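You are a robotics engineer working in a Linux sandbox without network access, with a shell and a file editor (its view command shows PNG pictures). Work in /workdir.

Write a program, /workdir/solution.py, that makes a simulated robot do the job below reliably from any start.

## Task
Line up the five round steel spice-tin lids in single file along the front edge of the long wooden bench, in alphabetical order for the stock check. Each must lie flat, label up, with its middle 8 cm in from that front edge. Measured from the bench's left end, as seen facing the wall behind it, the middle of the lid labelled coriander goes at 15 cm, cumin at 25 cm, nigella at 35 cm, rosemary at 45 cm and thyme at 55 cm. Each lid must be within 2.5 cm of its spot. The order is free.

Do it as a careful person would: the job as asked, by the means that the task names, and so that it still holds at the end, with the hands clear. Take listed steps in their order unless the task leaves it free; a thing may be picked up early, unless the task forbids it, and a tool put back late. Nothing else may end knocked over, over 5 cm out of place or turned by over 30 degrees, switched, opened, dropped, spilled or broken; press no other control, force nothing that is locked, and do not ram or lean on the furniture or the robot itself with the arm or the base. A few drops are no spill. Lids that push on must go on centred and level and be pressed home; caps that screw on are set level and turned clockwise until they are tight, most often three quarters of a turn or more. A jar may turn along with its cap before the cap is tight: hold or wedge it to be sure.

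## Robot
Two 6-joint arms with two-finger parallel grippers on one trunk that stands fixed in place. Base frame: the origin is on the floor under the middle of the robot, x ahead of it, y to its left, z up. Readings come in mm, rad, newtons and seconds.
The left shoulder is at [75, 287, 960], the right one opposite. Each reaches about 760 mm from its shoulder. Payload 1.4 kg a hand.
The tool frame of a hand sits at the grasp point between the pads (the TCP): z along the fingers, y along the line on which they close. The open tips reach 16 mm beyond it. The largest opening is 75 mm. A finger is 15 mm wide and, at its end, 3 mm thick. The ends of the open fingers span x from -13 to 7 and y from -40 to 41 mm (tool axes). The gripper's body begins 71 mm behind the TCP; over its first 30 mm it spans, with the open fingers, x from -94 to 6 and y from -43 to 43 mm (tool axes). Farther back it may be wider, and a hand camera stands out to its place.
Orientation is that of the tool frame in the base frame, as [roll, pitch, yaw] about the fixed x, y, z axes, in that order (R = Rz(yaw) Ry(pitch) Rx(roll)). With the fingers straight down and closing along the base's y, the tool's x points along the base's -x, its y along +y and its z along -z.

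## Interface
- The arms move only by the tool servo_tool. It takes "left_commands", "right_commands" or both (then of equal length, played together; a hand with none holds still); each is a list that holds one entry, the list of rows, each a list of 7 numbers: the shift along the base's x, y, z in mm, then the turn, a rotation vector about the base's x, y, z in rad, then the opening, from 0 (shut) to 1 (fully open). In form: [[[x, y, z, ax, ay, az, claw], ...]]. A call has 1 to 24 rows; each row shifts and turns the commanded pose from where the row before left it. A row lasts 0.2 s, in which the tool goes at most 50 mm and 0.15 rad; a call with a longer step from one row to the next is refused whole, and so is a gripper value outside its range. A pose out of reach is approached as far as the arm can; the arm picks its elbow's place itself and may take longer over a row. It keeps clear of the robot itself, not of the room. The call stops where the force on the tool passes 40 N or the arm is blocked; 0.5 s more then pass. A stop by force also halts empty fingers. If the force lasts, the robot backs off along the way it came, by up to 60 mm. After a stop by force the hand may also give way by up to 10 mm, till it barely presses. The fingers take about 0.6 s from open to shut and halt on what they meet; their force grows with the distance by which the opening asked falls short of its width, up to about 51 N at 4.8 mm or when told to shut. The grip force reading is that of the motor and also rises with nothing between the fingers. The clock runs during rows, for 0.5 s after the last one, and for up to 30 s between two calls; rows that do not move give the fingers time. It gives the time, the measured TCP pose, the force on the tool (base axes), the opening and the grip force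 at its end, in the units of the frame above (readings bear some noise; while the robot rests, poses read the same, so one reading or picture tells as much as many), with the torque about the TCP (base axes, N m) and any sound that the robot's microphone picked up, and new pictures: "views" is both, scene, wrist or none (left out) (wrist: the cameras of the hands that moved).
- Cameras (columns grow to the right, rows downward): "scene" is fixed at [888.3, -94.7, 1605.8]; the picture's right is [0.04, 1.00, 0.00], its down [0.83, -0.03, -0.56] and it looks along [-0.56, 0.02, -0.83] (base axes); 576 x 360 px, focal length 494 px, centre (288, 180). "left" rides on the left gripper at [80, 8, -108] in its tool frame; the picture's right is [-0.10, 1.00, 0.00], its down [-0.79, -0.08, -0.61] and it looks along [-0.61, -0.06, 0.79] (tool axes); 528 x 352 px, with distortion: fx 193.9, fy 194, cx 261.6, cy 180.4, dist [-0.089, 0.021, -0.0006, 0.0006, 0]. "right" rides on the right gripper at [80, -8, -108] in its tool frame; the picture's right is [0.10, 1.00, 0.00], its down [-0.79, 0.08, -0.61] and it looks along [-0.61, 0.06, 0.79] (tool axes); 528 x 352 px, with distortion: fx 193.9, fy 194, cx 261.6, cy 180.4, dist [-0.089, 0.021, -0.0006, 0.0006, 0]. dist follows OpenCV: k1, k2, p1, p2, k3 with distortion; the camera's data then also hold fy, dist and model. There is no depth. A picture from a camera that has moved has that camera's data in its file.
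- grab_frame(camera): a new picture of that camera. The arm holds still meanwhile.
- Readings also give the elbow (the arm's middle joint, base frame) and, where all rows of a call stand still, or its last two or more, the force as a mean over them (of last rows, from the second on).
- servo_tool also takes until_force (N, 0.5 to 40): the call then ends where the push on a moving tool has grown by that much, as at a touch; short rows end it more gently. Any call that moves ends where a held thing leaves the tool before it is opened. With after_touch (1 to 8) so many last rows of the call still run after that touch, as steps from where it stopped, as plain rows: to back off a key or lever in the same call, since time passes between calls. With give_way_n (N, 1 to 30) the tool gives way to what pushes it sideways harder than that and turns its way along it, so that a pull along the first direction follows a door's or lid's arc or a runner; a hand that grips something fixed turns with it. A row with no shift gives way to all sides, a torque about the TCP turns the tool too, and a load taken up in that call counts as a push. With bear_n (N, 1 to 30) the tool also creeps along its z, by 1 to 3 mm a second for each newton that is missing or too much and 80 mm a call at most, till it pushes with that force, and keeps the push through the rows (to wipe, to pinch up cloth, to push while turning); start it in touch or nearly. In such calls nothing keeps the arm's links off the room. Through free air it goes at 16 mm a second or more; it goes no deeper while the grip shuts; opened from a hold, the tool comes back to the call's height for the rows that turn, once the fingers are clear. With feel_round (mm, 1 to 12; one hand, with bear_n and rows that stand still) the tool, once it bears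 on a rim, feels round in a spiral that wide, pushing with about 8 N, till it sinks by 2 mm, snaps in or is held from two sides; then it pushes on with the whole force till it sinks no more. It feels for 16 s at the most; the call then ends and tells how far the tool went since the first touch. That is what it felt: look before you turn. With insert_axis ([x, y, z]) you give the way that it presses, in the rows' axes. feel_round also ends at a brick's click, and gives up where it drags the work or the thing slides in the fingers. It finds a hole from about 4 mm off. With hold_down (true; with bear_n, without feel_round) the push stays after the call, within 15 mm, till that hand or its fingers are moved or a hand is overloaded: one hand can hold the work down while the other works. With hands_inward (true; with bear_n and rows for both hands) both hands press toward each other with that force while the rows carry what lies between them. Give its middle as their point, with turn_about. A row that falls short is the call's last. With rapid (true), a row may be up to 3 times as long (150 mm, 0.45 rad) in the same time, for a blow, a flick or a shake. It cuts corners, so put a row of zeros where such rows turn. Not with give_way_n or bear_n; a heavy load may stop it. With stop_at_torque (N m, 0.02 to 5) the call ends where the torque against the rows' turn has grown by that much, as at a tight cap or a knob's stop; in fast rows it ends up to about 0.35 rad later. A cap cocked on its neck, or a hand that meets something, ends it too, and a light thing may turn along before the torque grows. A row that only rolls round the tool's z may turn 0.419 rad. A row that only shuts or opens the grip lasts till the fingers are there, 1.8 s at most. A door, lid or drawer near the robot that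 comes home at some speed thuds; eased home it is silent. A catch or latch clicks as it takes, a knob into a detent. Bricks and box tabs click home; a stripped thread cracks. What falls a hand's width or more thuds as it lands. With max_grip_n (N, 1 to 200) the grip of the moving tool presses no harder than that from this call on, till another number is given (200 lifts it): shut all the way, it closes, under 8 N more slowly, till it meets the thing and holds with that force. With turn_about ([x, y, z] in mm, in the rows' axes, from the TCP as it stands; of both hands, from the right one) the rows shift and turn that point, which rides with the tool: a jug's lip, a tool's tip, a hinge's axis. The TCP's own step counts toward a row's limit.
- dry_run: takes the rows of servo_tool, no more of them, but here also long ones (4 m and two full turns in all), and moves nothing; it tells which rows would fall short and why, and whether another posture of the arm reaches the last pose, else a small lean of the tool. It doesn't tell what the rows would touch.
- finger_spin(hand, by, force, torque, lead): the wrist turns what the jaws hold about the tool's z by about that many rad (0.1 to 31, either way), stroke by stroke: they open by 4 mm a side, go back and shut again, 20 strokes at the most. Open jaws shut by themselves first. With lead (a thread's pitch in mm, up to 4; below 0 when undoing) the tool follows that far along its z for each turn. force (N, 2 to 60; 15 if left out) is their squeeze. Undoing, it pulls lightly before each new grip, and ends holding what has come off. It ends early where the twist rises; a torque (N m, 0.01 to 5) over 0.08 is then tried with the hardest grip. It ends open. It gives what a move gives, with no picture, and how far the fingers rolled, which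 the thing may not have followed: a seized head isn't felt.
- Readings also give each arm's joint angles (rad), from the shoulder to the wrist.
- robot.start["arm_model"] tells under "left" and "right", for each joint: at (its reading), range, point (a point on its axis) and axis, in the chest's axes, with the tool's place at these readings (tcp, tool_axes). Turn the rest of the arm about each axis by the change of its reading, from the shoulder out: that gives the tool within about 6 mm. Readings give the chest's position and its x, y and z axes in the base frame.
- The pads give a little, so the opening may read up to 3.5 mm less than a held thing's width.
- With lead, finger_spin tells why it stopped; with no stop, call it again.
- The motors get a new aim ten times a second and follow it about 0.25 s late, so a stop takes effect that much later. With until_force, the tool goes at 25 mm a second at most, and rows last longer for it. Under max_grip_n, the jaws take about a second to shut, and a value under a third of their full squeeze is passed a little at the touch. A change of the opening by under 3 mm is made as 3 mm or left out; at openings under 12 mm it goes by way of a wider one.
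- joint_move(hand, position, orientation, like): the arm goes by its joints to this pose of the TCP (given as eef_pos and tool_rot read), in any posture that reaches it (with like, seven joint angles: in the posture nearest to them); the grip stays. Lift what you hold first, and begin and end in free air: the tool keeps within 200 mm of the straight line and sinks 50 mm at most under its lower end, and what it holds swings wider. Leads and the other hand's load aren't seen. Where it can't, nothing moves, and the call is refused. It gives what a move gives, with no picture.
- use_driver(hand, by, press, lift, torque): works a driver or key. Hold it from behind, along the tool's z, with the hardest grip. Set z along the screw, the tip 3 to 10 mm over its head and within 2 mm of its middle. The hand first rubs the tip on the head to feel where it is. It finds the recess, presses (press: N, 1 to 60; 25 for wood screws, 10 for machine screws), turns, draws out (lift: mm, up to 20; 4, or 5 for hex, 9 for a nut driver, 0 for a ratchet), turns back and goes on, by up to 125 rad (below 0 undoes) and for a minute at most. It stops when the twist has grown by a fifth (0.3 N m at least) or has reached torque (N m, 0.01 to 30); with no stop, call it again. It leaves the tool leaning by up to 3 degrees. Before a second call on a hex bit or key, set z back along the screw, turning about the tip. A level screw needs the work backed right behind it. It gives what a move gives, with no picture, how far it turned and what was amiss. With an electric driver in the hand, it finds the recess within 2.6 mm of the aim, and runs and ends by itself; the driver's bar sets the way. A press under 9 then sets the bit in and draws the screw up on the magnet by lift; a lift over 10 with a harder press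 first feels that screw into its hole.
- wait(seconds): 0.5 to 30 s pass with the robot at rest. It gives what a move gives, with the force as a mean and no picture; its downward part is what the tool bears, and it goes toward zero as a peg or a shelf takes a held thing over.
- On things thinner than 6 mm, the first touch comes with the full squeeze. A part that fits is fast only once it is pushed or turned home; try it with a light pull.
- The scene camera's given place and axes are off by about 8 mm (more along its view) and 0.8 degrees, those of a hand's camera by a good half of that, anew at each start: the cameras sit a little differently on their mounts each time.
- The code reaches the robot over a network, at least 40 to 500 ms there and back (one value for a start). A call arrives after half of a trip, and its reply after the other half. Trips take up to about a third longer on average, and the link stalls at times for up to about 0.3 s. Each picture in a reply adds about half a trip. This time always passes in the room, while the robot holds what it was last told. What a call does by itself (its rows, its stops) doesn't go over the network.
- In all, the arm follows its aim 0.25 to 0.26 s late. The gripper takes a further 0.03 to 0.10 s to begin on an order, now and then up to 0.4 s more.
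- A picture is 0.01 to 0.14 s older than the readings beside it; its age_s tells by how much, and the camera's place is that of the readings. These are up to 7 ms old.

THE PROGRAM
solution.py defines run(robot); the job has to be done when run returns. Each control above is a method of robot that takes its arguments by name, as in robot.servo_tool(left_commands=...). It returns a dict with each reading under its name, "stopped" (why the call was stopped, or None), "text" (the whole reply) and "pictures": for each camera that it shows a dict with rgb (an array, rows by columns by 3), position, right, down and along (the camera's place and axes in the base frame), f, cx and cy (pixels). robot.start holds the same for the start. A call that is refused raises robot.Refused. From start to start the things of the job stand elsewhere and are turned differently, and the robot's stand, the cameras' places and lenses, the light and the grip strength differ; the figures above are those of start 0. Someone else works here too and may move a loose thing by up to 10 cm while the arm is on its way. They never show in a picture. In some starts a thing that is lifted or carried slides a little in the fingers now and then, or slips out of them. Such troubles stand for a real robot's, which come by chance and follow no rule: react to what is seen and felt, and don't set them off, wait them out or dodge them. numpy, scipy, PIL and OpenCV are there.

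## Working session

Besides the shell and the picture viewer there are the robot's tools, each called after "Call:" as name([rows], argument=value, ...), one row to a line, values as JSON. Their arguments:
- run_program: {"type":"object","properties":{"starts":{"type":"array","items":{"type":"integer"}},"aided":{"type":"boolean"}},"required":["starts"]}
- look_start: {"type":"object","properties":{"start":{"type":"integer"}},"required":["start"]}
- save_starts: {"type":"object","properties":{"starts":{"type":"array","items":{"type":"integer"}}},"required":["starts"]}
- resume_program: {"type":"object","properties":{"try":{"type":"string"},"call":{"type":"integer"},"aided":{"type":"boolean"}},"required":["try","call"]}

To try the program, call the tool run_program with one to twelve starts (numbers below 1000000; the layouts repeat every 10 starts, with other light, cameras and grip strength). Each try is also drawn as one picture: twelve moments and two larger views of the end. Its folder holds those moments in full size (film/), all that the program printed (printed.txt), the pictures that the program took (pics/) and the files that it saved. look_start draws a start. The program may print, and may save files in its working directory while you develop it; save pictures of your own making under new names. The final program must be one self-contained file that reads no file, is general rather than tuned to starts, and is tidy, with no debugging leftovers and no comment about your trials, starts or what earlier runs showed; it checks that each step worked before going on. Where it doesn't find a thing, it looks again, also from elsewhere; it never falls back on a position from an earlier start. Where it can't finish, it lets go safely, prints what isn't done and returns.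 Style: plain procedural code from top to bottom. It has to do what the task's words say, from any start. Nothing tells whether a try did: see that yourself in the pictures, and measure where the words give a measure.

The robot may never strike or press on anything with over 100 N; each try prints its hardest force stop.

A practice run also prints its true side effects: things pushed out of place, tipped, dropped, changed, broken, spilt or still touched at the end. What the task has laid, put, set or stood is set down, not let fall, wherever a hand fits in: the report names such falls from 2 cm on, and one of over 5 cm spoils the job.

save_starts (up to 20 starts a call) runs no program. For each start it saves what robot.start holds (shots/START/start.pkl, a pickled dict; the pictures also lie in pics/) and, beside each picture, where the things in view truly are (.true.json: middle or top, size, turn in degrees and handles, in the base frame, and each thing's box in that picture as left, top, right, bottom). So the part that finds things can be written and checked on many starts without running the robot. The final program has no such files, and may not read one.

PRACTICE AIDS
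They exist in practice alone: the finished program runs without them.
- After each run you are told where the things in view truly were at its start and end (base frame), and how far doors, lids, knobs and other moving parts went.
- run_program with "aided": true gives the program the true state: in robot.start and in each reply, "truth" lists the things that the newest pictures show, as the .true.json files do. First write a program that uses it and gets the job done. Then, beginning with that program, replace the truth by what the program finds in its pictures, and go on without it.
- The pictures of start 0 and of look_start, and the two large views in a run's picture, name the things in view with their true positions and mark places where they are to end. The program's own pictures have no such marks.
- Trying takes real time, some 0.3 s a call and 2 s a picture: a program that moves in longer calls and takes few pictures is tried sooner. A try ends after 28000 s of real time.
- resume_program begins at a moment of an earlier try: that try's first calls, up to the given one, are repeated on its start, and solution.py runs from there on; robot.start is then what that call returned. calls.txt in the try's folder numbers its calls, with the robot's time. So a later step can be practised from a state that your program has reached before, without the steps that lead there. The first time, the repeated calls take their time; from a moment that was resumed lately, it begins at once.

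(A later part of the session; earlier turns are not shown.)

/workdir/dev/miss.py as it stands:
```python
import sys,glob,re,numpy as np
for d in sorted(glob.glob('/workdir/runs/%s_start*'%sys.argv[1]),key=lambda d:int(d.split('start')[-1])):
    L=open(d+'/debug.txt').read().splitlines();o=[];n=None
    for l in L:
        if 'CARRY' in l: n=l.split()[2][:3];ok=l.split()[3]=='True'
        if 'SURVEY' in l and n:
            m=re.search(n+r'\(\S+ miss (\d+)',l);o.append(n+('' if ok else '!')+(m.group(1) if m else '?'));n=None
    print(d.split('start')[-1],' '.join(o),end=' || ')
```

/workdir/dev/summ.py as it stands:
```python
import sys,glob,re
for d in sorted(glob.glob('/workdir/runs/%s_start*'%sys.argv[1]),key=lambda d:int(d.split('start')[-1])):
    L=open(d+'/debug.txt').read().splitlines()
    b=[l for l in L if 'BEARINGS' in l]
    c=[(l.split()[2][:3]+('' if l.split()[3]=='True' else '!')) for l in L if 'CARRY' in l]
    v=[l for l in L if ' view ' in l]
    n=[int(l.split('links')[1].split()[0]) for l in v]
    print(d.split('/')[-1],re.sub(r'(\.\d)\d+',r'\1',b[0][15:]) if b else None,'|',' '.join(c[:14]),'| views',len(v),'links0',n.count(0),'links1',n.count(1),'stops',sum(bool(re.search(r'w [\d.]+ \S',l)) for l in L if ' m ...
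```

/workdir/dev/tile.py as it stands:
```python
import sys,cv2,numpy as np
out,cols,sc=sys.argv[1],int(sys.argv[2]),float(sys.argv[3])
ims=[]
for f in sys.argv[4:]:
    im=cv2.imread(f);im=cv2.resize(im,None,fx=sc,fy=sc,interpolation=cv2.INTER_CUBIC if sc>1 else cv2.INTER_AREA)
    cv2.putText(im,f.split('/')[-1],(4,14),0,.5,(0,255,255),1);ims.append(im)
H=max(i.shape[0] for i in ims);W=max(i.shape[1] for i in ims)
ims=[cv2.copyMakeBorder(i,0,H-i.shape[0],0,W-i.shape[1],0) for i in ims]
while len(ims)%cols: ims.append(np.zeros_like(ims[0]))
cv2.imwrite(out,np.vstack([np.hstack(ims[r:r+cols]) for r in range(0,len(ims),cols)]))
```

```bash
cd /workdir; python3 dev/summ.py 009 | cut -c5-; python3 dev/miss.py 009; echo; grep -h -c lock_on runs/009*/debug.txt | tr '\n' ' '; for s in 20 22 29; do echo; grep -E "left_end|BEAR" runs/009_start$s/debug.txt | cut -c1-200; done; grep SURVEY runs/009_start22/debug.txt | sed -n '1p;$p' | cut -c1-220; grep SURVEY runs/009_start29/debug.txt | sed -n '1p;$p' | cut -c1-220; wc -l dev/sol.py
```

```text
start20 True top 812.7 corner [344.7 384.9] angle -0.3 | nig nig thy cum cor ros | views 21 links0 0 links1 5 stops 0
start21 True top 815.8 corner [404.8 378.8] angle -0.4 | thy nig cor cum ros | views 18 links0 0 links1 4 stops 0
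start22 True top 815.3 corner [388.9 380.4] angle 0.7 | cor thy nig cum ros | views 19 links0 0 links1 5 stops 0
start23 True top 820.8 corner [354.5 435.9] angle -0.0 | cor thy nig cum ros | views 18 links0 0 links1 2 stops 0
start24 True top 817.6 corner [346.8 384.1] angle 0.0 | nig thy cum ros cor | views 19 links0 0 links1 0 stops 0
start25 True top 827.1 corner [350.7 438.2] angle -0.5 | cor nig thy cum ros | views 17 links0 0 links1 2 stops 0
start26 True top 822.0 corner [398.7 382.8] angle -0.5 | thy nig cor cum ros cum! | views 18 links0 0 links1 5 stops 0
start27 True top 818.5 corner [351.8 430.8] angle 0.5 | cor nig thy ros cum | views 17 links0 0 links1 4 stops 0
start28 True top 816.8 corner [342.7 332.3] angle -0.0 | cor nig thy ros cum | views 19 links0 0 links1 1 stops 0
start29 True top 814.9 corner [350.8 435.6] angle 0.0 | cum nig thy cor ros | views 20 links0 0 links1 3 stops 0
start30 True top 821.8 corner [337.9 380.1] angle 0.6 | cum nig thy cor ros | views 22 links0 1 links1 4 stops 0
start31 True top 820.9 corner [394.2 383.3] angle 0.2 | thy nig cor cum ros | views 18 links0 0 links1 5 stops 0
20 nig12 nig2 thy4 cum3 cor1 ros1 || 21 thy3 nig2 cor3 cum2 ros5 || 22 cor2 thy1 nig3 cum2 ros4 || 23 cor3 thy2 nig2 cum1 ros4 || 24 nig5 thy5 cum1 ros3 cor3 || 25 cor2 nig2 thy4 cum2 ros2 || 26 thy4 nig1 cor2 cum3 ros2 cum!3 || 27 cor1 nig3 thy5 ros5 cum9 || 28 cor3 nig4 thy2 ros4 cum1 || 29 cum3 nig3 thy3 cor9 ros3 || 30 cum5 nig3 thy1 cor3 ros2 || 31 thy1 nig1 cor3 cum4 ros2 || 
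2 2 2 2 2 2 2 2 2 2 3 2 
  left_end 374.38571354755356
  left_end None
  left_end 386.38571354755356
  left_end 384.88571354755356
 62.2 BEARINGS True top 812.7920423140605 corner [344.7 384.9] angle -0.31055089891262555

  left_end 390.95278224100633
  left_end 380.45278224100633
 41.8 BEARINGS True top 815.3127731328485 corner [388.9 380.4] angle 0.7448585388222471

  left_end 423.6035243988519
  left_end None
  left_end 446.1035243988519
  left_end 435.6035243988519
 60.0 BEARINGS True top 814.9363246511575 corner [350.8 435.6] angle 0.010990469175511776
 58.0 SURVEY cum(619,270 miss 202 lead 4.0) nig(583,-12 miss 118 lead 7.8) cor(580,159 miss 131 lead 5.7) ros(642,75 miss 220 lead 5.1) thy(595,-132 miss 124 lead 4.0)
281.5 SURVEY cum(474,131 miss 2 lead 20.0) nig(474,29 miss 3 lead 24.2) ros(478,-71 miss 4 lead 11.0) thy(477,-170 miss 1 lead 18.7) cor(470,230 miss 2 lead 11.0)
 66.0 SURVEY cor(533,-11 miss 314 lead 6.2) nig(533,-183 miss 287 lead 5.9) ros(593,-97 miss 182 lead 3.2) thy(543,-304 miss 220 lead 2.9) cum(573,99 miss 167 lead 2.9)
278.7 SURVEY thy(428,-114 miss 3 lead 23.2) cum(432,183 miss 3 lead 15.5) ros(428,-16 miss 3 lead 12.7) cor(439,282 miss 9 lead 12.7) nig(433,88 miss 3 lead 20.1)
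1029 dev/sol.py
```

```bash
cd /workdir; grep -E "view|SURVEY|PLAN|CARRY|scene|lock" runs/009_start26/debug.txt | tail -13 | cut -c1-260; echo; grep -B3 -A4 -E "lock_on" runs/009_start30/debug.txt | tail -9 | cut -c1-260
```

```text
211.1 CARRY rosemary True
216.0   scene ros(472,-67|0.48 0.88 0.86) cor(477,234|0.41 0.88 0.85) thy(470,-170|0.50 0.87 0.77) nig(476,33|0.46 0.86 0.78) cum(475,135|0.44 0.82 0.77)
216.0 SURVEY ros(472,-67 miss 2 lead 6.8) cum(475,135 miss 3 lead 11.8) nig(476,33 miss 1 lead 22.1) cor(477,234 miss 2 lead 6.8) thy(470,-170 miss 4 lead 11.8)
222.4   view l links 5 shift [-3.5  2.8  7.5] twist [-2.  -1.1  0.5] tipcam [ -4.4 -18.3 142.3] cor(477,234|0.80 0.99 0.92) cum(475,135|0.64 0.98 0.84) nig(476,32|0.44 0.96 0.89) ros(472,-67|0.32 0.92 0.89) thy(470,-168|0.24 0.90 0.86)
226.4   view l links 3 shift [-4.9  0.7  5.1] twist [-2.5 -1.6  0.6] tipcam [ -4.3 -18.3 142.4] cum(475,134|1.02 0.99 0.80) nig(476,32|0.77 0.98 0.82) thy(470,-168|0.31 0.90 0.87)
236.3   view r links 4 shift [-6.4  0.8  3.8] twist [ 1.3 -0.3  1.3] tipcam [  2.  -20.3 132.6] thy(471,-168|0.91 1.00 0.83) ros(472,-67|0.65 0.95 0.91) cum(476,134|0.29 0.87 0.86) nig(474,32|0.44 0.85 0.84)
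242.5   scene ros(472,-67|0.48 0.88 0.86) cor(477,234|0.41 0.88 0.84) thy(470,-170|0.50 0.87 0.77) nig(476,33|0.46 0.87 0.79) ros(473,402|0.37 0.85 0.84)
242.5 SURVEY nig(476,33 miss 1 lead 19.3) thy(470,-170 miss 4 lead 8.4) ros(472,-67 miss 2 lead 7.6) cor(477,234 miss 2 lead 9.1) cum(473,402 miss 270 lead 7.6)
242.5 PLAN ('cumin', 'left', 64, array([ 32. ,  13.9, -22. ]), array([476.2, 132.1]), 36.0)
247.6   view l links 1 shift [-5.3  2.8 11. ] twist [-2.4 -1.8  0.9] tipcam [ -4.4 -18.2 142.1] cor(477,234|0.51 0.97 0.90)
249.8 CARRY cumin False
252.7   scene cor(477,234|0.41 0.89 0.86) ros(472,-67|0.48 0.88 0.86) thy(470,-170|0.50 0.87 0.78) nig(476,33|0.46 0.87 0.79) cum(475,135|0.44 0.82 0.77)
252.7 SURVEY cor(477,234 miss 2 lead 10.2) nig(476,33 miss 1 lead 19.3) thy(470,-170 miss 4 lead 8.4) ros(472,-67 miss 2 lead 7.6) cum(475,135 miss 3 lead 7.6)

--
 53.8   view l links 1 shift [-7.4 -6.8 10.6] twist [ 1.8 -0.6 -2.4] tipcam [ -0.  -18.9 142.8] nig(526,-225|0.29 0.91 0.87)
  left_end 381.6394000116414
 56.4    move l 1 [440.  192.7 110. ] err [-4.  -0.4  1.5] F [0.3, -0.9, -0.7] w 75.0 
  lock_on 0
 56.4   view l links 0 shift [-7.7 -6.5 11.1] twist [ 1.8 -0.6 -2.4] tipcam [ -0.  -18.9 142.7] 
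  left_end 380.1394000116414
 56.4 BEARINGS True top 821.8158169517235 corner [337.9 380.1] angle 0.6358767193510522
 70.0    move l 4 [234.2 479.2 150. ] err [-0.4 -0.6  2. ] F [-0.5, -1.3, 0.0] w 75.0 
```

```bash
cd /workdir; grep -E "view|left_end|first" runs/009_start30/debug.txt | head -10 | cut -c1-230; python3 dev/tile.py dev/t.png 2 1.1 $(ls runs/009_start26/pics/*scene.png | tail -2 | head -1) $(ls runs/009_start30/pics/*left.png | sed -n 3,5p)
```

```text
first 848.1255626613499 ros(575,-149|0.56 0.96 0.94) thy(529,-351|0.50 0.96 0.84) cum(552,42|0.50 0.96 0.88) cor(514,-67|0.49 0.96 0.93) nig(517,-234|0.50 0.95 0.89)
 11.3   view r links 4 shift [-7.9 -8.2 34. ] twist [ 0.7 -2.1 -5.8] tipcam [  1.2 -14.7 139.8] thy(528,-352|0.48 0.97 0.91) nig(517,-234|0.49 0.96 0.91) cor(514,-65|0.36 0.95 0.91) cum(551,42|0.25 0.88 0.86)
 20.6   view r links 5 shift [-12.4  -7.4  33.7] twist [ 0.5 -2.7 -5.9] tipcam [  1.5 -14.4 138.9] thy(528,-353|0.66 0.97 0.85) nig(517,-234|0.74 0.97 0.83) ros(575,-149|0.44 0.97 0.92) cor(514,-65|0.48 0.96 0.92) cor(552,44|0.31 
 31.2   view l links 4 shift [-12.6 -22.4  33.8] twist [ 0.3  0.7 -3.6] tipcam [  0.1 -19.  142.9] cum(552,41|0.43 0.95 0.94) cor(515,-69|0.50 0.95 0.94) ros(574,-148|0.35 0.93 0.90) ros(517,-231|0.39 0.83 0.77)
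 41.7   view l links 4 shift [-18.9 -15.3  31.7] twist [ 1.7 -0.3 -2.9] tipcam [  0.1 -19.  142.9] cor(514,-67|0.65 0.98 0.93) cum(552,43|0.56 0.98 0.92) ros(574,-149|0.39 0.95 0.91) nig(517,-234|0.41 0.93 0.90)
  left_end 372.6394000116414
  left_end None
 53.8   view l links 1 shift [-7.4 -6.8 10.6] twist [ 1.8 -0.6 -2.4] tipcam [ -0.  -18.9 142.8] nig(526,-225|0.29 0.91 0.87)
  left_end 381.6394000116414
 56.4   view l links 0 shift [-7.7 -6.5 11.1] twist [ 1.8 -0.6 -2.4] tipcam [ -0.  -18.9 142.7] 
```

View /workdir/dev/t.png

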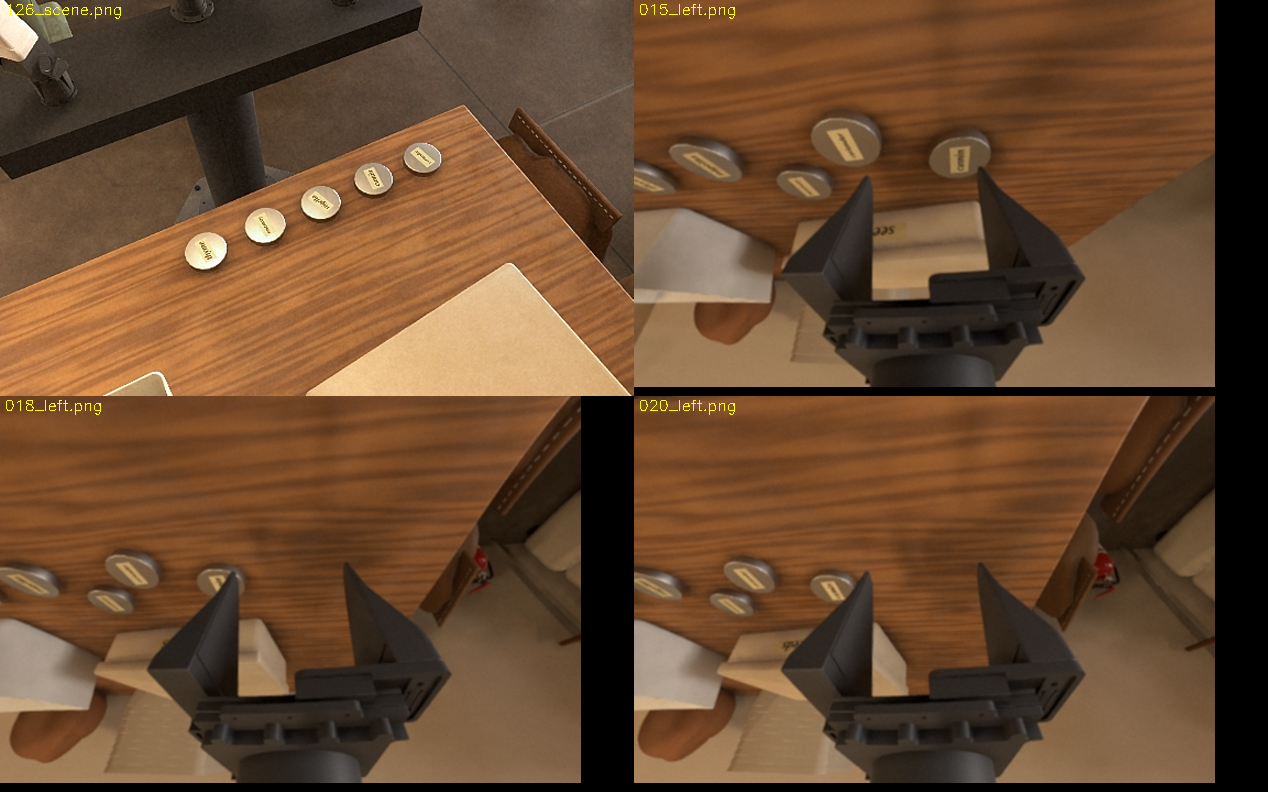

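```bash
cd /workdir; wc -l dev/main.py; sed -n 1,420p dev/main.py
```

```text
933 dev/main.py
"""Line up five labelled tin lids along the front edge of the bench.

Lengths are in mm, angles in rad. All places are kept in one map: the bench top as the
scene camera sees it. Each hand picture is fitted to that map by the lids' rims, which
tells where the fingertips really are, whatever the motors read.
"""
import itertools

import cv2
import numpy as np
from scipy.ndimage import gaussian_filter1d
from scipy.optimize import least_squares

# The job: each lid's distance from the bench's left end, and the row's from the front edge.
SPOTS = {"coriander": 150.0, "cumin": 250.0, "nigella": 350.0, "rosemary": 450.0, "thyme": 550.0}
NAMES = list(SPOTS)
INSET = 80.0
WELL_PLACED = 9.5
ACCEPTABLE = 18.0
MAX_ROUNDS = 30

LID_RADIUS = 33.0
LID_HEIGHT = 14.0
RIM_GLOW = 0.22  # pixels by which a bright rim looks too wide
SURE = 1.0  # lead that the best reading of the labels needs over any other

# How far (mm, rad) a camera may lie from where it is expected: the scene's, and a hand's at first and later.
SCENE_SLACK = (8.0, 0.01)
WIDE_SLACK = (12.0, 0.07)
NARROW_SLACK = (4.0, 0.015)

# The hand, in tool axes: the point between the fingertips' lowest corners, and the wrist.
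TIP = np.array([7.0, 0.0, 16.0])
TIP_SPAN = 78.0
WRIST = np.array([-44.0, 0.0, -166.0])
WRIST_LINK = 74.0
SHOULDER_OFFSET = 20.0
ARM_LENGTH = 509.0
LEAST_TILT = np.radians(32)
CAMERA_LOW_TILT = np.radians(42)
MOST_TILT = np.radians(49)
GRIP_FORCE = 25.0
GRIP_HEIGHT = 4.5

# In a hand picture: one fingertip's outline in pixels, and the gripper's in half tip spans.
WEDGE = np.array([(1.7, 0), (4.2, 12), (3.6, 24), (-17, 24), (-9, 13), (-1.7, 0)])
GRIPPER = np.array([(0.8, 1.7), (0.85, 0.25), (0.95, -0.05), (1.08, -0.05), (1.45, 0.5), (2.8, 1.7), (2.6, 5)])

# The printed words, one character for each DOT mm, from blank paper to full ink.
DOT = 0.8
SHADES = " .:-=+*#%@"
#WORDS#
WORDS = np.array([[[SHADES.index(c) for c in row] for row in PRINTS[name]] for name in NAMES], np.float32)

AROUND = np.linspace(0, 2 * np.pi, 48, endpoint=False)
SPOKES = np.column_stack([np.cos(AROUND), np.sin(AROUND)])
WAVES = np.column_stack([np.ones(len(AROUND)), SPOKES, np.cos(2 * AROUND), np.sin(2 * AROUND)])


# ---------------------------------------------------------------- geometry

def norm(vectors):
    return np.linalg.norm(vectors, axis=-1)


def turn(vector):
    return cv2.Rodrigues(np.asarray(vector, float))[0]


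def turn_vector(matrix):
    return cv2.Rodrigues(matrix)[0].ravel()


def direction(angle):
    return np.array([np.cos(angle), np.sin(angle)])


def angle_of(vector):
    return np.arctan2(vector[1], vector[0])


def grid(*ranges):
    return np.stack(np.meshgrid(*ranges, indexing="ij"), -1)


def gap(points, others):
    """Least distance between two sets of places."""
    if len(others) == 0:
        return np.inf
    return norm(np.reshape(points, (-1, 1, 2)) - np.array(others)).min()


# ---------------------------------------------------------------- pictures

def make_view(picture):
    """A picture with its camera. 'pale' is low on wood and high on steel and paper, in any light."""
    u, _, vt = np.linalg.svd(np.column_stack([picture[key] for key in ("right", "down", "along")]))
    rgb = np.asarray(picture["rgb"], np.float32)
    logs = np.log(cv2.GaussianBlur(rgb, (0, 0), 0.6) + 4)
    return {"pos": np.array(picture["position"], float), "axes": u @ vt,
            "focal": np.array([picture["f"], picture.get("fy", picture["f"])], float),
            "middle": np.array([picture["cx"], picture["cy"]], float),
            "dist": np.array(picture.get("dist", np.zeros(5)), float),
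            "red": rgb[..., 0].copy(), "grey": rgb[..., :2].mean(-1), "pale": logs[..., 1] - logs[..., 0],
            "open": np.pad(np.ones(np.array(rgb.shape[:2]) - 4, np.uint8), 2), "lids": []}


def project(view, xy, z):
    xy = np.asarray(xy, float)
    d = (np.concatenate([xy, np.full(xy.shape[:-1] + (1,), z)], -1) - view["pos"]) @ view["axes"]
    x, y = (np.clip(d[..., i] / np.maximum(d[..., 2], 1e-3), -4, 4) for i in (0, 1))
    k1, k2, p1, p2, k3 = view["dist"]
    r2 = x * x + y * y
    gain = 1 + r2 * (k1 + r2 * (k2 + r2 * k3))
    bent = np.stack([x * gain + 2 * p1 * x * y + p2 * (r2 + 2 * x * x),
                     y * gain + 2 * p2 * x * y + p1 * (r2 + 2 * y * y)], -1)
    return np.where(d[..., 2:] > 1, np.clip(bent * view["focal"] + view["middle"], -999, 9999), -999.0)


def sight_lines(view, pixels):
    lens = np.eye(3)
    lens[[0, 1], [0, 1]], lens[:2, 2] = view["focal"], view["middle"]
    flat = cv2.undistortPointsIter(np.asarray(pixels, float).reshape(-1, 1, 2), lens, view["dist"],
                                   None, None, (cv2.TERM_CRITERIA_COUNT, 20, 0)).reshape(-1, 2)
    return np.column_stack([flat, np.ones(len(flat))])


def sample(view, layer, xy, z):
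    """A layer of the picture at a grid of places on the level z, and which of them are in sight."""
    pixels = project(view, xy, z).astype(np.float32)
    values = cv2.remap(view[layer], pixels, None, cv2.INTER_CUBIC, borderMode=cv2.BORDER_REPLICATE)
    return values, cv2.remap(view["open"], pixels, None, cv2.INTER_NEAREST) > 0


def magnification(view, xy, z):
    """The 2 x 2 matrix that takes mm on the level z, around this place, to pixels."""
    return (project(view, xy + np.eye(2), z) - project(view, xy, z)).T


def sharpness(view, xy, z):
    """Pixels to the mm around this place, in the worst direction."""
    return np.linalg.svd(magnification(view, xy, z), compute_uv=False)[1]


# ---------------------------------------------------------------- finding lids

def disc_scores(view, z):
    """How much each place in the arms' range looks like an even, pale disc of a lid's size."""
    points = grid(np.arange(200, 860, 3.0), np.arange(-850, 850, 3.0))
    pale, seen = sample(view, "pale", points, z)
    seen = seen.astype(np.float32)
    apart = norm(grid(*[np.arange(-48, 49, 3.0)] * 2))

    def mean(image, mask):
        kernel = mask.astype(np.float32) / mask.sum()
        cover = cv2.filter2D(seen, -1, kernel)
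        return cv2.filter2D(image * seen, -1, kernel) / np.maximum(cover, 1e-3), cover

    inside, cover = mean(pale, apart < 29)
    spread = np.sqrt(np.maximum(mean(pale ** 2, apart < 29)[0] - inside ** 2, 0))
    outside = mean(pale, (apart > 36) & (apart < 47))[0]
    return points, np.where(cover > 0.8, inside - outside - spread, 0)


def trace_rim(view, centre, z):
    """Follow the edge of a lid's top around a rough centre. None if there is no such outline."""
    radii = np.arange(20, 48, 0.25)
    spokes = np.arange(len(AROUND))
    shape = None
    for window in (4.0, 2.5, 1.5):
        stretch = magnification(view, centre, z)
        scale = abs(np.linalg.det(stretch)) / (norm(SPOKES[:, ::-1] * [-1, 1] @ stretch.T) + 1e-9)
        if scale.min() < 0.15:
            return None
        pale, seen = sample(view, "pale", centre + SPOKES[:, None] * radii[:, None], z)
        seen = cv2.erode(seen.astype(np.uint8), np.ones((1, 9))) > 0
        pale = gaussian_filter1d(pale, 0.5, axis=0, mode="wrap")
        fall = -4 * gaussian_filter1d(pale, 2.0, axis=1, order=1, mode="nearest") * seen
        fall /= np.minimum(scale, 1.2)[:, None]
        if shape is None:
            tries = grid(np.arange(28, 39.0), *[np.arange(-8, 9.0)] * 2, *[np.arange(-3, 4, 1.5)] * 2).reshape(-1, 5)
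            index = np.clip((tries @ WAVES.T - radii[0]) * 4, 0, len(radii) - 1).astype(int)
            votes = np.clip(gaussian_filter1d(fall, 3, axis=1), 0, 0.06)
            shape = tries[np.argmax(votes[spokes, index].sum(1))]
        off = (radii - (WAVES @ shape)[:, None]) * np.minimum(scale, 1)[:, None]
        best = np.argmax(fall * np.exp(-0.5 * (off / window) ** 2), axis=1)
        near = np.abs(radii - radii[best, None]) * scale[:, None] < 1.5
        weight = (np.maximum(fall - 0.5 * fall[spokes, best, None], 0) + 1e-9) * near
        found = weight @ radii / weight.sum(1)
        strong = fall[spokes, best] > 0.012
        for _ in range(5):
            trust = strong * scale ** 2 / (1 + ((found - WAVES @ shape) * scale / (0.3 * window)) ** 4)
            shape = np.linalg.solve(WAVES.T * trust @ WAVES + 1e-3 * np.eye(5), WAVES.T * trust @ found + 1e-3 * shape)
        good = strong & (np.abs(found - WAVES @ shape) * scale < 0.8)
        edge = centre + SPOKES * found[:, None]
        centre = centre + shape[1:3]
        shape[1:3] = 0
    radius, oval, skew = shape[0] - RIM_GLOW / scale.mean(), shape[3], shape[4]
    if good.mean() < 0.55 or abs(radius - LID_RADIUS) > 6 or np.hypot(oval, skew) > 4.5:
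        return None
    return {"xy": centre, "sharpness": scale.min(), "share": good.mean(), "scales": scale[good],
            "lines": sight_lines(view, project(view, edge[good], z)),
            "warp": np.array([[radius + oval, skew], [skew, radius - oval]]) / LID_RADIUS}


def read_label(view, lid, z):
    """How well each word matches the label, at the label's best turn and length."""
    span = np.arange(-38, 39) * DOT
    patch, _ = sample(view, "grey", lid["xy"] + grid(span, span)[..., ::-1] * [1, -1] @ lid["warp"], z)
    ink = -cv2.GaussianBlur(np.log(np.maximum(patch, 0) + 10), (0, 0), 0.8)
    stretch = magnification(view, lid["xy"], z) * [DOT, -DOT]
    offsets = grid(*[np.arange(-7, 8)] * 2)[..., ::-1]
    words = np.pad(WORDS, ((0, 0), (3, 3), (1, 1)))
    size = np.array(words.shape[:0:-1]) + 8

    def evenly_lit(strip, margin):
        return strip - gaussian_filter1d(strip[margin:len(strip) - margin].mean(0), 5)

    def matches(degrees, length=1.0):
        spin = turn([0, 0, np.radians(degrees)])[:2, :2] * [length, 1]
        window = cv2.warpAffine(ink, np.column_stack([spin, 38 - spin @ (size - 1) / 2]), tuple(size),
                                flags=cv2.WARP_INVERSE_MAP | cv2.INTER_CUBIC, borderMode=cv2.BORDER_REPLICATE)
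        window = evenly_lit(cv2.copyMakeBorder(window[:, 4:-4], 0, 0, 4, 4, cv2.BORDER_REPLICATE), 4)
        blur = np.exp(-0.5 * (norm(offsets @ (stretch @ spin).T) / 0.7) ** 2).astype(np.float32)
        scores = [cv2.matchTemplate(window, evenly_lit(cv2.filter2D(word, -1, blur), 0), cv2.TM_CCOEFF_NORMED)
                  for word in words]
        return [cv2.resize(score, None, fx=3, fy=3, interpolation=cv2.INTER_CUBIC).max() for score in scores]

    best = max(range(0, 360, 6), key=lambda degrees: max(matches(degrees)))
    return np.max([matches(best + fine + half, length) for fine in range(-4, 5, 2) for half in (0, 180)
                   for length in (0.96, 0.98, 1.0, 1.02, 1.04)], axis=0)


def find_lids(view, top):
    z = top + LID_HEIGHT
    points, score = disc_scores(view, z)
    view["lids"] = []
    for _ in range(12):
        at = np.unravel_index(np.argmax(score), score.shape)
        if score[at] < 0.02:
            break
        score[norm(points - points[at]) < 45] = 0
        lid = trace_rim(view, points[at], z)
        if lid and gap(lid["xy"], [other["xy"] for other in view["lids"]]) > 40:
            lid["matches"] = read_label(view, lid, z)
            if lid["matches"].max() > (0.78 if "hand" in view else 0.66):
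                view["lids"].append(lid)
    view["lids"] = sorted(view["lids"], key=lambda lid: -lid["matches"].max())[:len(NAMES)]


def is_bare(view, xy, top):
    """Whether the picture plainly shows bare wood where a lid at this place would be."""
    z = top + LID_HEIGHT
    offsets = grid(*[np.arange(-120, 121, 4.0)] * 2)
    pale, seen = sample(view, "pale", xy + offsets, z)
    inside = norm(offsets) < 22
    if not seen[inside].all() or sharpness(view, xy, z) < 0.2 or not view["lids"]:
        return False
    steel = np.median([sample(view, "pale", lid["xy"] + SPOKES[None] * 27, z)[0] for lid in view["lids"]])
    return np.percentile(pale[inside], 70) < steel - 0.12


# ---------------------------------------------------------------- fitting cameras to the map

def rim_misses(view, lid, z):
    """Centre a true-sized circle on the lid's rim; gives the rim's misses in pixels."""
    rays = lid["lines"] @ view["axes"].T
    edge = view["pos"][:2] + rays[:, :2] * ((z - view["pos"][2]) / np.minimum(rays[:, 2:], -1e-3))
    centre = edge.mean(0)
    for _ in range(4):
        radii = norm(edge - centre)
        slopes = (edge - centre) * (lid["scales"] / radii)[:, None]
        misses = (radii - LID_RADIUS) * lid["scales"] - RIM_GLOW
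        step = np.linalg.solve(slopes.T @ slopes + 1e-6 * np.eye(2), slopes.T @ misses)
        centre = centre + step
    lid["xy"] = centre
    return misses - slopes @ step


def fit_views(views, links, top, top_slack=0.0):
    """Shift and turn the cameras, each within its slack, till lids look round and linked ones agree."""
    def misses(x):
        parts = [x]
        for view, change in zip(views, x[1:].reshape(-1, 6)):
            pos, axes, pivot, shift_slack, turn_slack = view["prior"]
            spin = turn(change[3:] * turn_slack)
            view["pos"], view["axes"] = pivot + spin @ (pos - pivot) + change[:3] * shift_slack, spin @ axes
            parts += [rim_misses(view, lid, top + x[0] * top_slack + LID_HEIGHT) / 0.6 for lid in view["lids"]]
        return np.concatenate(parts + [(a["xy"] - b["xy"]) / (0.6 + 0.3 / a["sharpness"]) for a, b in links])

    x = least_squares(misses, np.zeros(1 + 6 * len(views)), loss="soft_l1", f_scale=1.5, max_nfev=40).x
    misses(x)
    return top + x[0] * top_slack


def link_lids(seen, known, reach):
    """Pair lids with known ones: the largest set that one small shift and turn brings together."""
    pairs = [(a, b) for a in seen for b in known if norm(a["xy"] - b["xy"]) < reach]
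    best = sorted(pairs, key=lambda pair: norm(pair[0]["xy"] - pair[1]["xy"]))[:1]
    for (a, b), (c, d) in itertools.combinations(pairs, 2):
        if a is not c and b is not d:
            spin = turn([0, 0, angle_of(d["xy"] - b["xy"]) - angle_of(c["xy"] - a["xy"])])[:2, :2]
            agreed = [(e, f) for e, f in pairs
                      if norm(spin @ (e["xy"] - a["xy"]) + b["xy"] - f["xy"]) < 5 + 0.04 * norm(e["xy"] - a["xy"])]
            if spin[0, 0] > 0.97 and len(agreed) > len(best):
                best = agreed
    return best


def grab(world, camera):
    return world["robot"].grab_frame(camera=camera)["pictures"][camera]


def scene_view(world):
    view = make_view(grab(world, "scene"))
    view["pos"], view["axes"] = world["scene"]["pos"], world["scene"]["axes"]
    find_lids(view, world["top"])
    return view


def read_pose(world, hand):
    roll, pitch, yaw = world["reply"][hand["name"] + "_tool_rot"]
    axes = turn([0, 0, yaw]) @ turn([0, pitch, 0]) @ turn([roll, 0, 0])
    return np.array(world["reply"][hand["name"] + "_eef_pos"], float) + axes @ TIP, axes


def find_fingertips(hand, view, tip, axes):
    """Where the open fingertips' middle lies in the camera's axes, from all of this hand's pictures."""
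    if "tip_windows" not in hand:
        ends = [tip + axes[:, 1] * side * TIP_SPAN / 2 for side in (-1, 1)]
        hand["tip_windows"] = np.round([project(view, end[:2], end[2]) for end in ends]).astype(int) - 26
        hand["tip_scores"] = np.zeros((2, 53, 53))
    across = direction(angle_of(hand["tip_windows"][1] - hand["tip_windows"][0]))
    frame = np.array([across, [-across[1], across[0]]])
    pixels = []
    for side, (x, y), total in zip((1, -1), hand["tip_windows"], hand["tip_scores"]):
        wedge = np.zeros((28 * 8, 41 * 8), np.float32)
        cv2.fillPoly(wedge, [np.round((WEDGE * [side, 1] @ frame + [20.5, 8.5]) * 8 - 0.5).astype(np.int32)], 1)
        wedge = cv2.GaussianBlur(cv2.resize(wedge, (41, 28), interpolation=cv2.INTER_AREA), (0, 0), 0.7)
        band = cv2.dilate((np.abs(wedge - 0.5) < 0.4).astype(np.float32), np.ones((5, 5)))
        score = cv2.matchTemplate(np.log(view["red"][y - 8:y + 72, x - 20:x + 73] + 10), -wedge,
                                  cv2.TM_CCOEFF_NORMED, mask=band)
        total += np.clip(np.nan_to_num(score, posinf=0), 0, 1) ** 4
        row, column = np.array(np.unravel_index(np.argmax(total[1:-1, 1:-1]), (51, 51))) + 1
        fine = [0.5 * (a - c) / (a - 2 * b + c - 1e-9)
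                for a, b, c in (total[row, column - 1:column + 2], total[row - 1:row + 2, column])]
        pixels.append([x + column + fine[0], y + row + fine[1]])
    first, second = np.array(pixels)
    outline = np.vstack([GRIPPER, GRIPPER[::-1] * [-1, 1]]) @ frame * norm(second - first) / 2 + (first + second) / 2
    cv2.fillPoly(view["open"], [np.round(outline).astype(np.int32)], 0)
    lines = sight_lines(view, pixels)
    depths = np.linalg.lstsq(lines.T * [-1, 1], view["axes"].T @ axes[:, 1] * TIP_SPAN, rcond=None)[0]
    return depths @ lines / 2


def shift_at(hand, tip):
    """How far the fingertips lie from where they are read, carried over from the last picture."""
    last = hand["errors"][-1] if hand["errors"] else np.zeros(5)
    return last[2:] + (tip[:2] - last[:2]) @ hand["drift"]


def learn_errors(view):
    """Note the hand's twist and shift in a fitted picture, and how the shift drifts over the bench."""
    hand = view["hand"]
    hand["twist"] = view["tool"].T @ view["axes"] @ view["mount"].T
    hand["errors"].append(np.append(view["tip"][:2], view["pos"] + view["axes"] @ view["tip_in_camera"] - view["tip"]))
    places, shifts = np.split(hand["errors"] - np.mean(hand["errors"], axis=0), [2], axis=1)
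    hand["drift"] = np.linalg.solve(places.T @ places + 130.0 ** 2 * np.eye(2), places.T @ shifts)


def expect_camera(view, shift, twist, slack):
    view["axes"] = view["tool"] @ twist @ view["mount"]
    view["pos"] = view["tip"] + shift - view["axes"] @ view["tip_in_camera"]
    view["prior"] = (view["pos"], view["axes"], view["tip"] + shift, *slack)


def lock_on(world, view):
    """Find lids though the hand may lean quite otherwise than expected, and bring them onto the map."""
    hand, tries = view["hand"], []
    for lean in (0.0, 0.07, -0.07, 0.14, -0.14):
        twist = hand["twist"] @ turn([0, lean, 0])
        expect_camera(view, shift_at(hand, view["tip"]), twist, WIDE_SLACK)
        find_lids(view, world["top"])
        tries.append((sum(lid["matches"].max() - 0.65 for lid in view["lids"]), twist, view["lids"]))
    _, twist, view["lids"] = max(tries, key=lambda attempt: attempt[0])
    expect_camera(view, shift_at(hand, view["tip"]), twist, WIDE_SLACK)
    fit_views([view], [], world["top"])
    fit_views([view], link_lids(view["lids"], world["lids"], 70), world["top"])
    find_lids(view, world["top"])


def hand_view(world, hand):
    """Take a hand picture, fit it to the map and learn from it how far the hand's readings are off."""
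    view = make_view(grab(world, hand["name"]))
    tip, tool = read_pose(world, hand)
    view.update(hand=hand, tip=tip, tool=tool, mount=tool.T @ view["axes"],
                tip_in_camera=find_fingertips(hand, view, tip, tool))
    if hand["errors"]:
        expect_camera(view, shift_at(hand, tip), hand["twist"], NARROW_SLACK)
        find_lids(view, world["top"])
    if not view["lids"]:
        lock_on(world, view)
    view["links"] = link_lids(view["lids"], world["lids"], 24)
    fit_views([view], view["links"], world["top"])
    if view["links"]:
        learn_errors(view)
    return view


# ---------------------------------------------------------------- finding the bench

def front_edge(view, top, behind):
    """The front edge as (a point, the unit vector into the bench), sought before x = behind."""
    xs, ys = np.arange(150, behind, 2.0), np.arange(-600, 700, 4.0)
    pale, seen = sample(view, "pale", grid(xs, ys), top)
    red, _ = sample(view, "red", grid(xs, ys), top)
    seen = cv2.erode(seen.astype(np.uint8), np.ones((9, 1)))
    fall = -gaussian_filter1d(pale, 1.5, axis=0, order=1) * seen
    votes = np.clip(fall, 0, 0.03)
    slopes = np.arange(-0.5, 0.5, 0.005)
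```

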